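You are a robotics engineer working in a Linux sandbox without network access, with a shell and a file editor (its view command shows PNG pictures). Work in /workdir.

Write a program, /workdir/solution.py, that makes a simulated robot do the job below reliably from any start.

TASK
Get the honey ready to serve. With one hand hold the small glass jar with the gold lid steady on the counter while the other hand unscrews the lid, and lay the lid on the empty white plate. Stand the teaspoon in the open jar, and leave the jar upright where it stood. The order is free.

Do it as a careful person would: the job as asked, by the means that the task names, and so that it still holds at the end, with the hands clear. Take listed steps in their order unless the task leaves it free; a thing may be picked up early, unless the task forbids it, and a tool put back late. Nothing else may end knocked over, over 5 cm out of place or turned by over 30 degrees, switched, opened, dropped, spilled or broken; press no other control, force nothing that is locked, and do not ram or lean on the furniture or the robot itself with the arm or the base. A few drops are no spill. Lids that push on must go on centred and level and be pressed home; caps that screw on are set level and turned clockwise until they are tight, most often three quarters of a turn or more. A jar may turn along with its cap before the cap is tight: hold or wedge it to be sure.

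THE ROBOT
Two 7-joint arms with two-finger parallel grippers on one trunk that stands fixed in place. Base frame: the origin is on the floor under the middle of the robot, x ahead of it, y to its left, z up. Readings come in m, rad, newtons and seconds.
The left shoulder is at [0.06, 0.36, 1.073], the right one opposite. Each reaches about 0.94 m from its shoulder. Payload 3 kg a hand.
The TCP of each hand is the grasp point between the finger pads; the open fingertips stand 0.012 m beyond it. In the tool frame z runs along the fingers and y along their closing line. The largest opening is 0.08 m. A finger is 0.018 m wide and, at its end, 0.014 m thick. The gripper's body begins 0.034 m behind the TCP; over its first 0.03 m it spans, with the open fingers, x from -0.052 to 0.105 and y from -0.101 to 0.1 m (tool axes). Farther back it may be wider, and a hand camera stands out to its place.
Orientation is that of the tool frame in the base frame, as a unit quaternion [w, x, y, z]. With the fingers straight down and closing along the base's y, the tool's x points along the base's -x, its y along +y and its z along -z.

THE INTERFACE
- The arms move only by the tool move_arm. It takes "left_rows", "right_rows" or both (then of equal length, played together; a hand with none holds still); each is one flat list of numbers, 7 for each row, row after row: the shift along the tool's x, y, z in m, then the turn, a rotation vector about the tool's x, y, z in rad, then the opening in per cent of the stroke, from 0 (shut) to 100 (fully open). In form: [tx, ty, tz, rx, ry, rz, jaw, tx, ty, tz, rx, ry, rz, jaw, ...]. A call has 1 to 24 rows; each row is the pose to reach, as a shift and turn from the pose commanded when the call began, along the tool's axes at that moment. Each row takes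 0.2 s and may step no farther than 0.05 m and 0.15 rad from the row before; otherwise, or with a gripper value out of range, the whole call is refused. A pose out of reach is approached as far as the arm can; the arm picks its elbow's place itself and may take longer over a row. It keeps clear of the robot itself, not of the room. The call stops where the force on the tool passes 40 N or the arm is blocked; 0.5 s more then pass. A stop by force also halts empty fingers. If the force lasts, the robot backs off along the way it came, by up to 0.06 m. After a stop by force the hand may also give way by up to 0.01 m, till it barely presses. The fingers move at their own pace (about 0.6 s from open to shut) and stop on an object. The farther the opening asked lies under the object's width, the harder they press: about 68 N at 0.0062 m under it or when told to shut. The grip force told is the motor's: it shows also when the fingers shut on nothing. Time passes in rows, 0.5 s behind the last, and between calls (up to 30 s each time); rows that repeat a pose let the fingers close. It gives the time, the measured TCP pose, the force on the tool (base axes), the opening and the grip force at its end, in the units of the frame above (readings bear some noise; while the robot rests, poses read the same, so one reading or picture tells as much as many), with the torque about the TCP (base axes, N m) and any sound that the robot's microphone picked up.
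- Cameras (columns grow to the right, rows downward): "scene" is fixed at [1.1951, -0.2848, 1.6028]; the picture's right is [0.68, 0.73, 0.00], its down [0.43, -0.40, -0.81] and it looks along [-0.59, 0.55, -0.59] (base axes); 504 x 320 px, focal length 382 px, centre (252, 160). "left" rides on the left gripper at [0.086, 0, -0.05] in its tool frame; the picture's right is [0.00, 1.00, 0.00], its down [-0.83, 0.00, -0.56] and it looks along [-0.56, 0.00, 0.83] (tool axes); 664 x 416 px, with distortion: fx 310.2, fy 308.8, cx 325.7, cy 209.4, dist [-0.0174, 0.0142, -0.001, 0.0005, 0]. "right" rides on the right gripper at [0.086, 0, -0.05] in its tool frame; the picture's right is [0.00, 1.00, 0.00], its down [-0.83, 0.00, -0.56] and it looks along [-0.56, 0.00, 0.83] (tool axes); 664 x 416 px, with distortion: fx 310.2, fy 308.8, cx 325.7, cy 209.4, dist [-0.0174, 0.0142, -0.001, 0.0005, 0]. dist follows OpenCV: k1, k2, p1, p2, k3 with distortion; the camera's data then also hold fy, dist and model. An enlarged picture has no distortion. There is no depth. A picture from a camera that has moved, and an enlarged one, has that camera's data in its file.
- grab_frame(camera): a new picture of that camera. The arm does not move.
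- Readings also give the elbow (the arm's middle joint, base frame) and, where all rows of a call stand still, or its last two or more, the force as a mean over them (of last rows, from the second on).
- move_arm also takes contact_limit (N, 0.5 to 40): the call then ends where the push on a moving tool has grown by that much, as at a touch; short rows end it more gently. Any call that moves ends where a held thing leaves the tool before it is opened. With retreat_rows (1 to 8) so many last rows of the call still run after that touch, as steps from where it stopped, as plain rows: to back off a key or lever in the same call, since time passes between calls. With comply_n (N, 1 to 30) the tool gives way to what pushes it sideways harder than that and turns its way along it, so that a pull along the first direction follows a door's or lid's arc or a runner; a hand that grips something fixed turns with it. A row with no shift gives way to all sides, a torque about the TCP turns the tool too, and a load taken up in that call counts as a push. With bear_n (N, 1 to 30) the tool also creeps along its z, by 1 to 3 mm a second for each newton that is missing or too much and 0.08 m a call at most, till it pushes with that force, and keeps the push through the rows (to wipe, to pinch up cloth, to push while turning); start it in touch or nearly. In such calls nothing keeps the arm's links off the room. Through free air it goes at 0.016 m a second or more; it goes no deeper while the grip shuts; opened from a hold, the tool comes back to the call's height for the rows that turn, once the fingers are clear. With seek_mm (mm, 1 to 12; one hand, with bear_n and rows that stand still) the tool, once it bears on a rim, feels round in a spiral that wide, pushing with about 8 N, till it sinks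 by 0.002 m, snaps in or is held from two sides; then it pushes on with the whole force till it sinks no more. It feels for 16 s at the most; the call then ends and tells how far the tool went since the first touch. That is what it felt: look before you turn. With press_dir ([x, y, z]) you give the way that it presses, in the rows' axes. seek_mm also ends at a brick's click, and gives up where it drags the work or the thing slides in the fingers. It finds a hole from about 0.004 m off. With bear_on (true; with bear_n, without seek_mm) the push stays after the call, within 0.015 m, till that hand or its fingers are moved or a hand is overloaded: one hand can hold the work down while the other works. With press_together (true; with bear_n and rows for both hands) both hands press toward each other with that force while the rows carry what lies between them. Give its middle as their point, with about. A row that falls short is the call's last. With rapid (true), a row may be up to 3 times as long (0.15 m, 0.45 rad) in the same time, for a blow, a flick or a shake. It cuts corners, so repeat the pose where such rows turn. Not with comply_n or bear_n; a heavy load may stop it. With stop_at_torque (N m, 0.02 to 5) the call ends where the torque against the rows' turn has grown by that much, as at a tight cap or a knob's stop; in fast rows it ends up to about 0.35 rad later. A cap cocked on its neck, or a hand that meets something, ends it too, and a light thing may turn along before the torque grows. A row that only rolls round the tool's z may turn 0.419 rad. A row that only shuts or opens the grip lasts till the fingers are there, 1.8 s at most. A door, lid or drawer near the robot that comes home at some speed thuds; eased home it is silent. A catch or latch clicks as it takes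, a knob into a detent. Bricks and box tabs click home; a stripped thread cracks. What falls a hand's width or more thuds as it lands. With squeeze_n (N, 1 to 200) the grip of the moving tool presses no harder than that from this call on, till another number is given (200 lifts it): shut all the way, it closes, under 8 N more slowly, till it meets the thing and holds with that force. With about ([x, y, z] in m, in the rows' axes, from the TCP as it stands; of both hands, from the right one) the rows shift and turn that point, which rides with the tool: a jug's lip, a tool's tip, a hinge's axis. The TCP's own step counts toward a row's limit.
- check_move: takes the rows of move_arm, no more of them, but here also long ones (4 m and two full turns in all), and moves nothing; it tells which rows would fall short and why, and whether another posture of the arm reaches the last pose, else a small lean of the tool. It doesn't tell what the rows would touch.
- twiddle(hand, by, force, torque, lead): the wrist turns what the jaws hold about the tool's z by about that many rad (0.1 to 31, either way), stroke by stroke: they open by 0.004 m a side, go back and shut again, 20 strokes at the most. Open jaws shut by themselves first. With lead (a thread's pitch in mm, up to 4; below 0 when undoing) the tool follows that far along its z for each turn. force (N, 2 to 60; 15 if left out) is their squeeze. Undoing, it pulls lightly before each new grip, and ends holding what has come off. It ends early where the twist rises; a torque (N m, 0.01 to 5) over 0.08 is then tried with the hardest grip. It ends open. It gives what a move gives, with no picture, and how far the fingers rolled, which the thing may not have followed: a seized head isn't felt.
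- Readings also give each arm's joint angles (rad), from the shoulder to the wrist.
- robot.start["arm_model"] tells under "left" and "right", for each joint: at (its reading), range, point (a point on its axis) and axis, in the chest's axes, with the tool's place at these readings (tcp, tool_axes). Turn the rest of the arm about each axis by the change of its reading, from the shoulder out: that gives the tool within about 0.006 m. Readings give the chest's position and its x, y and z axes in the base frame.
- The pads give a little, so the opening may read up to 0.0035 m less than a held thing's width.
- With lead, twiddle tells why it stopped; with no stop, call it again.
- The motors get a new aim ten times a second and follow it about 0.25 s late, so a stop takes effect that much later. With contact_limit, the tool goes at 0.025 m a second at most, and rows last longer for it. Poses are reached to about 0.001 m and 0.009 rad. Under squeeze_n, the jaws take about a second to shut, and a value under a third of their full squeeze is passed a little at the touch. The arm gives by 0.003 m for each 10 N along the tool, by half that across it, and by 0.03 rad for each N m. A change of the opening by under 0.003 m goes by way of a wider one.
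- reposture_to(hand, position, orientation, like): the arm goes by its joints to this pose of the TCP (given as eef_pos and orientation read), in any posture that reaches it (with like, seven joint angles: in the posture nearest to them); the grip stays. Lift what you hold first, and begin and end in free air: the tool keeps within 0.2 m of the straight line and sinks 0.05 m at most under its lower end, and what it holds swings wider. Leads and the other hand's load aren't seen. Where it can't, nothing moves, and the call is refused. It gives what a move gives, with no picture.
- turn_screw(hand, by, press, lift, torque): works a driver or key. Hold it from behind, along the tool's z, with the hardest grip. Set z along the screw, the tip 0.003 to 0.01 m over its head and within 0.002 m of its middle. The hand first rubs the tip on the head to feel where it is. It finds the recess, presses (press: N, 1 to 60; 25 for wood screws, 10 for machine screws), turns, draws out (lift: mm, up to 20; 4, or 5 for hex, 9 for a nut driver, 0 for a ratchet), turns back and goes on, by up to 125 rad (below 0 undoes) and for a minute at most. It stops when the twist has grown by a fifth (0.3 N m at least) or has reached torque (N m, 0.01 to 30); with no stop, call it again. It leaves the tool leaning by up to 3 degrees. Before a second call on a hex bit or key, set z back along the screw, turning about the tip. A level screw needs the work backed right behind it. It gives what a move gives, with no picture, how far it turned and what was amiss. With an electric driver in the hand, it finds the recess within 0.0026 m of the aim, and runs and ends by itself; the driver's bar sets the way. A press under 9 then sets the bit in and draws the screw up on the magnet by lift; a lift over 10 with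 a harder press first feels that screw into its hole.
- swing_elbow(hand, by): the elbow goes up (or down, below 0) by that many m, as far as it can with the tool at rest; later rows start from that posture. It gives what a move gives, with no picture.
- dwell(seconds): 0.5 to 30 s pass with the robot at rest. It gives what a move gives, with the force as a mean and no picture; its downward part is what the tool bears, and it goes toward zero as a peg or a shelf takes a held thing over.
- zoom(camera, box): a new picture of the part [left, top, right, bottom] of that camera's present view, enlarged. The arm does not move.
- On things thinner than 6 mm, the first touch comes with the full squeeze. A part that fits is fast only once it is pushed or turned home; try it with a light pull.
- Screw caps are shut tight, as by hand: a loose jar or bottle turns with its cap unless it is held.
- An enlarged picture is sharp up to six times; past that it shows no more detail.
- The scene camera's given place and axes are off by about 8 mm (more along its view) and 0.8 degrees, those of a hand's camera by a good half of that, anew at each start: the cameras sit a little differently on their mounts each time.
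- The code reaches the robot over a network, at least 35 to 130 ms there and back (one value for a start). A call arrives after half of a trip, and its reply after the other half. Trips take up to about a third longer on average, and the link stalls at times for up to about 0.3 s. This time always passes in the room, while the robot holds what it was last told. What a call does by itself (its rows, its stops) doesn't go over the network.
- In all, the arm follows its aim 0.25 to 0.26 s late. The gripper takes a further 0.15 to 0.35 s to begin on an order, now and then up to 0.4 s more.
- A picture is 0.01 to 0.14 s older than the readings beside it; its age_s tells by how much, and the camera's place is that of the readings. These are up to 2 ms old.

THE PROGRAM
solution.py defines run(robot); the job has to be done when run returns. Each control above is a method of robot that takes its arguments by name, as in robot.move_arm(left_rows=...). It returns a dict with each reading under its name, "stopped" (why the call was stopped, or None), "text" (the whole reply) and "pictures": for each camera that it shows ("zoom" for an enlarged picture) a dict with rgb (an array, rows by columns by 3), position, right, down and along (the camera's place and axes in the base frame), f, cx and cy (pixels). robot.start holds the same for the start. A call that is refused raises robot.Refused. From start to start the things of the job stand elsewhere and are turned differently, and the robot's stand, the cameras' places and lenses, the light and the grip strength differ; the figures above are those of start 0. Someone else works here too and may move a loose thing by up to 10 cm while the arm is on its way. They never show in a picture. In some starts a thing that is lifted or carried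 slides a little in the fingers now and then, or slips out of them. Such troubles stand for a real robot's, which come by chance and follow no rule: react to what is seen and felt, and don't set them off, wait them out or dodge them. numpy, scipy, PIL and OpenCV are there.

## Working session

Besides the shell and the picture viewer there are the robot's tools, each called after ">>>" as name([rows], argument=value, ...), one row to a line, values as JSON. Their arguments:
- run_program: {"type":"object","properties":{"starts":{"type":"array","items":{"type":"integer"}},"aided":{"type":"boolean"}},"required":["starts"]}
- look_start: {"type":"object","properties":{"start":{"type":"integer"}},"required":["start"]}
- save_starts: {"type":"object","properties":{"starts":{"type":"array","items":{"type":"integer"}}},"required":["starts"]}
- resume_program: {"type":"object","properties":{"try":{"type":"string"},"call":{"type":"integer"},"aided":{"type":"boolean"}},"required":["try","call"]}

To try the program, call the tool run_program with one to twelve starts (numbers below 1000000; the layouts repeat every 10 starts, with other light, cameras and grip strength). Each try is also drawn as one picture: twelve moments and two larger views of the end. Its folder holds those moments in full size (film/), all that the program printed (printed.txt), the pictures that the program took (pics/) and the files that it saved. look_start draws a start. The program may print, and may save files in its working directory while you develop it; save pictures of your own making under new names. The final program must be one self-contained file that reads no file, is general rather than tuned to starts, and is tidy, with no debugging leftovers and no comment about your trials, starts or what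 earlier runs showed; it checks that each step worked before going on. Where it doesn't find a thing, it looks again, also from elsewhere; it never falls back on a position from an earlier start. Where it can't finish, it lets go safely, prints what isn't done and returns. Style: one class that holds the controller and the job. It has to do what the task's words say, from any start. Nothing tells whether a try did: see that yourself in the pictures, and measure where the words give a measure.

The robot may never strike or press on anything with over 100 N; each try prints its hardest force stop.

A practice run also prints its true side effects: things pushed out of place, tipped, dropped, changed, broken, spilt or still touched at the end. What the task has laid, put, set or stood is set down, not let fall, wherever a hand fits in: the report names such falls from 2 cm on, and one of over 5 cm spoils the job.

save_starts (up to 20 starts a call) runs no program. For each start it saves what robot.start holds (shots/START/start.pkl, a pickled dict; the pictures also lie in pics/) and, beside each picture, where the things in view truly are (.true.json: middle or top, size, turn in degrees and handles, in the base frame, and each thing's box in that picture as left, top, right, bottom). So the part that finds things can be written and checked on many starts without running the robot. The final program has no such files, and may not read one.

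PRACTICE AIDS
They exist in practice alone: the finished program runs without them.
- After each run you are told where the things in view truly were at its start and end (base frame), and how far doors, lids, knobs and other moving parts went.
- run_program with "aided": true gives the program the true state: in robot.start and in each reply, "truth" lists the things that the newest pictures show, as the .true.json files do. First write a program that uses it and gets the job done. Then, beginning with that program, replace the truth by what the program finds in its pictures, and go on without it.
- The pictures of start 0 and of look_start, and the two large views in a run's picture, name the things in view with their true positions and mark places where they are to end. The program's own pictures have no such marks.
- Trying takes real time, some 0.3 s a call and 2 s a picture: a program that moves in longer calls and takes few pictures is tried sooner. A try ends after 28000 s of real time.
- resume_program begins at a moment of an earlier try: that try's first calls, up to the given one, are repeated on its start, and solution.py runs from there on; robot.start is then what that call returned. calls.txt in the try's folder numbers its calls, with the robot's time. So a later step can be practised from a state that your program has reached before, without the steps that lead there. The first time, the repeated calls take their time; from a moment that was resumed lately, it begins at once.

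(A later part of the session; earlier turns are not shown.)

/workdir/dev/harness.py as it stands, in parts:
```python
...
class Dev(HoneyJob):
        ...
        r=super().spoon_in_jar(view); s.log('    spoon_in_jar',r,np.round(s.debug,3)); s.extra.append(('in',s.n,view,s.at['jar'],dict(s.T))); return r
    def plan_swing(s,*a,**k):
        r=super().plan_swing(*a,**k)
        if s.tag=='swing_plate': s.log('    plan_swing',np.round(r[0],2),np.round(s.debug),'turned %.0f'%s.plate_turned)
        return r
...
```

```bash
cd /workdir; for k in 72 82 92; do echo "#### $k"; grep "==\|SETBACK\|TRUTH side\|plan_swing" runs/055_start$k/log.txt | grep -v "== fetch\|SETBACK fetch\|== recover\|== locate\|== swing\|== tour\|== take" | awk '/plan_swing/{if(p==$0)next} {print}' | sed 's/^\[\([0-9]*\) [0-9]*s\] */\1 /; s/TRUTH side plate/P/; s/plan_swing/sw/' | cut -c1-70 | tr '\n' '|' | cut -c1-3300; echo; done
```

```text
#### 72
0 P [1.112 0.196 0.935] 111.0 0|0 == survey [] |38 == carry_jar [] |59 == pick_spoon ['left', (44, True, 0)] |70 sw 1.74 [38. 25. 32.] turned 0|81 sw 2.06 [38. 25. 32.] turned 0|83 P [1.094 0.185 0.935] 85.0 0|87 sw 1.84 [38. 15. 38.] turned -28|97 sw 2.17 [38. 15. 38.] turned -28|99 P [1.078 0.202 0.937] 112.0 3|100 P [1.078 0.202 0.935] 112.0 0|103 sw 2.33 [64. 35. 32.] turned 1|113 sw 2.34 [64. 35. 32.] turned 1|115 P [1.051 0.197 0.935] 74.0 0|119 sw 2.66 [38. 15. 38.] turned -35|129 sw 2.56 [50. 15. 38.] turned -35|131 P [1.041 0.208 0.935] 93.0 0|135 sw 2.78 [50. 15. 38.] turned -18|145 sw 2.71 [38. 25. 38.] turned -18|147 P [1.03  0.221 0.937] 114.0 2|148 P [1.03  0.221 0.935] 114.0 0|151 sw 2.89 [80. 35. 32.] turned 2|159 sw 2.92 [80. 35. 38.] turned 2|161 P [0.993 0.222 0.935] 62.0 0|165 sw -1.0 [80. 15. 32.] turned -46|165 == put_away [] |179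 == pick_spoon ['left', (44, True, 0)] |191 sw 1.73 [64. 15. 38.] turned -46|202 sw 2.23 [64. 15. 38.] turned -46|204 P [0.981 0.234 0.935] 83.0 0|208 sw 2.36 [64. 15. 38.] turned -25|218 sw -1.0 [80. 15. 32.] turned -25|218 SETBACK swing_plate the spoon has turned too far in the fingers|219 sw -1.0 [80. 15. 32.] turned -25|219 == put_away [] |236 == pick_spoon ['left', (44, True, 0)] |249 sw 1.98 [64. 15. 38.] turned -25|260 sw 2.45 [64. 15. 38.] turned -25|262 P [0.952 0.253 0.935] 127.0 1|266 sw 2.86 [41. 35. 35.] turned 16|274 sw 2.94 [41. 35. 38.] turned 16|276 P [0.933 0.241 0.936] 98.0 2|277 P [0.933 0.241 0.935] 98.0 0|280 == put_away [] |297 == open_jar [] |313 == unscrew ['left', np.float64(235.0), np.float64(305.0)] |331 == lay_lid [] |344 == release_jar [] |358 == push_plate_back [] |358 SETBACK push_plate_back the plate can't be pushed back|358 == push_plate_back [] |358 SETBACK push_plate_back the plate can't be pushed back|358 == push_plate_back [] |358 SETBACK push_plate_back the plate can't be pushed back|358 == push_plate_back [] |358 SETBACK push_plate_back the plate can't be pushed back|358 == wind_up [] |358 == push_plate_back [] |358 SETBACK push_plate_back the plate can't be pushed back|358 == return_jar [] |358 == carry_jar [] |

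#### 82
0 P [1.112 0.196 0.935] 111.0 0|0 == survey [] |38 == carry_jar [] |59 == pick_spoon ['left', (44, True, 0)] |70 sw 1.83 [38. 25. 32.] turned 0|80 sw 2.22 [38. 25. 32.] turned 0|82 P [1.102 0.187 0.935] 95.0 0|86 sw 1.93 [26. 15. 38.] turned -16|96 sw 2.27 [26. 15. 38.] turned -16|98 P [1.094 0.2   0.936] 113.0 1|102 sw 2.3 [50. 25. 32.] turned 2|112 sw 2.42 [50. 25. 32.] turned 2|114 P [1.077 0.189 0.935] 88.0 0|118 sw 1.76 [50. 15. 38.] turned -23|128 sw 2.0 [50. 15. 38.] turned -23|130 P [1.054 0.209 0.939] 125.0 5|131 P [1.055 0.21  0.935] 125.0 0|134 sw 2.68 [80. 35. 32.] turned 14|144 sw 2.72 [80. 35. 32.] turned 14|146 P [1.043 0.204 0.935] 107.0 0|150 sw 2.16 [64. 15. 38.] turned -3|160 sw 2.89 [26. 25. 38.] turned -3|162 P [1.033 0.216 0.936] 127.0 1|166 sw 2.9 [80. 35. 35.] turned 16|174 sw 2.91 [80. 35. 38.] turned 16|176 P [1.031 0.215 0.935] 123.0 0|180 sw 2.8 [80. 25. 38.] turned 13|190 sw 2.88 [80. 35. 38.] turned 13|196 == put_away [] |200 SETBACK put_away the spoon has slipped out of the left hand|207 == pick_spoon ['left', (44, True, 0)] |219 sw 2.56 [80. 35. 32.] turned 10|232 sw 2.91 [80. 35. 38.] turned 10|234 P [1.014 0.207 0.935] 100.0 0|238 sw 1.81 [64. 15. 38.] turned -12|248 sw -1.0 [80. 15. 32.] turned -12|248 SETBACK swing_plate the spoon has turned too far in the fingers|249 sw -1.0 [80. 15. 32.] turned -12|249 == put_away [] |266 == pick_spoon ['left', (44, True, 0)] |279 sw 1.7 [64. 15. 38.] turned -12|290 sw 2.79 [38. 15. 38.] turned -12|292 P [0.996 0.225 0.937] 131.0 2|293 P [0.997 0.225 0.935] 131.0 0|296 sw 2.88 [80. 25. 38.] turned 20|304 sw 2.91 [80. 15. 38.] turned 20|306 P [0.961 0.221 0.935] 82.0 0|310 sw 2.3 [35. 15. 38.] turned -26|319 sw 2.59 [35. 15. 38.] turned -26|321 P [0.947 0.237 0.937] 107.0 2|322 P [0.948 0.237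 0.935] 107.0 0|325 == put_away [] |342 == open_jar [] |357 == unscrew ['left', np.float64(245.0), np.float64(295.0)] |383 == lay_lid [] |396 == release_jar [] |408 == push_plate_back [] |408 SETBACK push_plate_back the plate can't be pushed back|408 == push_plate_back [] |408 SETBACK push_plate_back the plate can't be pushed back|408 == push_plate_back [] |408 SETBACK push_plate_back the plate can't be pushed back|408 == push_plate_back [] |408 SETBACK push_plate_back the plate can't be pushed back|408 == wind_up [] |408 == push_plate_back [] |408 SETBACK push_plate_back the plate can't be pushed back|408 == return_jar [] |408 == carry_jar [] |

#### 92
0 P [1.112 0.196 0.935] 111.0 0|0 == survey [] |38 == carry_jar [] |59 == pick_spoon ['left', (44, True, 0)] |70 sw 1.82 [38. 25. 32.] turned 0|81 sw 2.05 [38. 25. 32.] turned 0|83 P [1.109 0.193 0.935] 106.0 0|87 sw 1.97 [38. 15. 38.] turned -3|96 sw 1.9 [38. 15. 38.] turned -3|98 P [1.108 0.195 0.935] 108.0 0|102 == put_away [] |118 == pick_spoon ['left', (44, True, 0)] |131 sw 1.88 [38. 15. 38.] turned -3|142 sw 2.18 [38. 15. 38.] turned -3|144 P [1.094 0.21  0.939] 135.0 5|145 P [1.094 0.211 0.935] 135.0 0|148 sw 2.36 [50. 35. 32.] turned 25|158 sw 2.36 [50. 35. 32.] turned 25|160 P [1.067 0.199 0.939] 97.0 5|161 P [1.067 0.198 0.935] 96.0 0|164 sw 2.5 [38. 15. 38.] turned -12|174 sw 2.39 [26. 25. 38.] turned -12|176 P [1.056 0.21  0.939] 116.0 4|177 P [1.057 0.21  0.935] 116.0 0|180 sw 2.47 [80. 35. 32.] turned 7|188 sw 2.53 [80. 35. 32.] turned 7|190 P [1.037 0.204 0.935] 88.0 0|194 sw 2.71 [38. 15. 38.] turned -19|204 sw 2.58 [38. 25. 38.] turned -19|206 P [1.021 0.22  0.938] 115.0 4|207 P [1.021 0.221 0.935] 115.0 0|210 sw 2.88 [80. 35. 35.] turned 11|218 sw 2.93 [80. 35. 38.] turned 11|220 P [0.985 0.222 0.935]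 63.0 0|224 sw 2.72 [26. 15. 38.] turned -34|234 sw 2.27 [26. 25. 38.] turned -34|236 P [0.975 0.234 0.938] 81.0 3|237 P [0.976 0.234 0.935] 81.0 0|240 sw 2.66 [26. 25. 38.] turned -15|248 sw 2.66 [26. 25. 38.] turned -15|250 P [0.968 0.245 0.939] 98.0 4|251 P [0.968 0.245 0.935] 98.0 0|254 == put_away [] |270 == open_jar [] |285 == unscrew ['left', np.float64(235.0), np.float64(305.0)] |303 == lay_lid [] |316 == release_jar [] |329 == push_plate_back [] |336 P [1.035 0.222 0.935] 98.0 0|337 P [1.076 0.207 0.936] 98.0 1|348 == pick_spoon ['left', (25, True, 0)] |360 == stand_spoon [] |364 == post_watcher ['right', np.int64(-105)] |367 == aim_spoon ['left', np.int64(-105)] |379 == found_at_jar ['spoon'] |388 == return_jar [] |388 == carry_jar [] |411 == inspect [] |420 == wind_up [] |
```

```bash
cd /workdir; grep -v "grab_frame\|dwell" runs/055_start62/log.txt | sed -n '/== fetch_spoon/,$p' | grep "==\|SETBACK\|TRUTH teas\|held_tip\|plan_swing\|left the tool" | grep -v "== fetch\|SETBACK fetch\|== recover\|== locate" | cut -c1-150 | head -120
```

```text
[38 42s] == carry_jar [] 
[40 76s] == take_jar ['left', np.int64(-60)] 
[59 111s] == pick_spoon ['left', (44, True, 0)] 
[70 136s]    TRUTH teaspoon [ 0.669 -0.056  0.932] -53.0 13
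[70 136s] SETBACK pick_spoon the spoon has slipped out of the left hand
[80 154s] == pick_spoon ['left', (44, True, 0)] 
[93 185s] move_arm left {} p [ 0.6415 -0.0231  1.0003] F [0.0, -0.6, 0.8] T [0.0, -0.01, -0.01] w 0.0001 clr [0.1  0.02] ['stopped in row 6 (left hand
[93 185s]    TRUTH teaspoon [ 0.658 -0.053  0.932] -47.0 18
[93 185s] SETBACK pick_spoon the spoon has slipped out of the left hand
[103 201s] == pick_spoon ['left', (44, True, 0)] 
[113 229s]    TRUTH teaspoon [ 0.658 -0.053  0.932] -45.0 21
[116 234s] move_arm left {} p [ 0.6275 -0.0207  1.0003] F [-0.4, -0.6, -0.4] T [0.02, 0.0, 0.01] w 0.0001 clr [0.109 0.029] ['stopped in row 6 (left h
[116 234s]    TRUTH teaspoon [ 0.62  -0.031  0.932] -51.0 13
[116 234s] SETBACK pick_spoon the spoon has slipped out of the left hand
[127 253s] == pick_spoon ['left', (44, True, 0)] 
[137 281s]    TRUTH teaspoon [ 0.618 -0.032  0.932] -52.0 13
[140 286s]    TRUTH teaspoon [ 0.616 -0.032  0.992] -52.0 13
[140 286s] == swing_plate [] 
[140 286s]     plan_swing 1.77 [38. 25. 32.] turned 0
[141 289s] reposture_to left {} p [ 0.6268 -0.0007  1.0537] F [-0.1, -0.4, -0.1] T [0.0, -0.01, 0.03] w 0.0 clr [0.142 0.083] ['stopped (left hand): t
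[141 289s]    TRUTH teaspoon [0.625 0.039 0.933] -91.0 9
[141 289s] SETBACK swing_plate the spoon has slipped out of the left hand
[142 291s]    TRUTH teaspoon [0.626 0.039 0.932] -91.0 13
[151 304s] == pick_spoon ['left', (44, True, 30)] 
[161 334s]    TRUTH teaspoon [0.649 0.043 0.936] -48.0 84
[162 337s]    TRUTH teaspoon [0.625 0.077 0.936] -52.0 83
[163 338s]    TRUTH teaspoon [0.636 0.085 0.932] -49.0 13
[169 347s] == pick_spoon ['left', (44, True, 0)] 
[179 372s]    TRUTH teaspoon [0.635 0.086 0.993] -50.0 12
[179 372s] == swing_plate [] 
[179 372s]     plan_swing 1.78 [38. 25. 32.] turned 0
[180 376s] reposture_to left {} p [0.6709 0.0598 1.1429] F [-0.4, 0.4, 0.5] T [0.0, -0.01, 0.04] w 0.0003 clr [0.169 0.112] ['heard: thud', 'stopped (
[180 376s]    TRUTH teaspoon [0.705 0.037 0.933] -142.0 176
[180 376s] SETBACK swing_plate the spoon has slipped out of the left hand
[185 383s] == carry_jar [] 
[185 383s] == take_jar ['left', np.int64(-60)] 
[208 441s] == pick_spoon ['left', (44, True, 30)] 
[218 468s] move_arm left {'squeeze_n': 6} p [0.7327 0.0641 0.9401] F [-0.1, -0.1, -0.2] T [-0.02, -0.01, 0.0] w 0.0032 clr [ 0.074 -0.009] ['stopped i
[218 468s]    TRUTH teaspoon [0.713 0.016 0.936] -106.0 86
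[219 471s]    TRUTH teaspoon [0.725 0.054 0.935] -110.0 90
[220 473s]    TRUTH teaspoon [0.739 0.049 0.932] -106.0 13
[226 482s] == pick_spoon ['left', (44, True, 0)] 
[233 502s]    TRUTH teaspoon [0.74  0.049 0.932] -107.0 9
[236 506s]    TRUTH teaspoon [0.739 0.048 0.991] -107.0 9
[236 506s] == swing_plate [] 
[236 506s]     plan_swing 1.87 [38. 25. 32.] turned 0
[237 509s] reposture_to left {} p [0.7766 0.073  1.0472] F [1.0, -0.2, 0.3] T [-0.04, 0.02, 0.01] w 0.0001 clr [0.18  0.059] ['stopped (left hand): th
[237 509s]    TRUTH teaspoon [0.731 0.066 0.932] -134.0 13
[237 509s] SETBACK swing_plate the spoon has slipped out of the left hand
[244 520s] == wind_up [] 
[244 520s] == return_jar [] 
[244 520s] == carry_jar [] 
[244 520s] == take_jar ['left', np.int64(-75)] 
```

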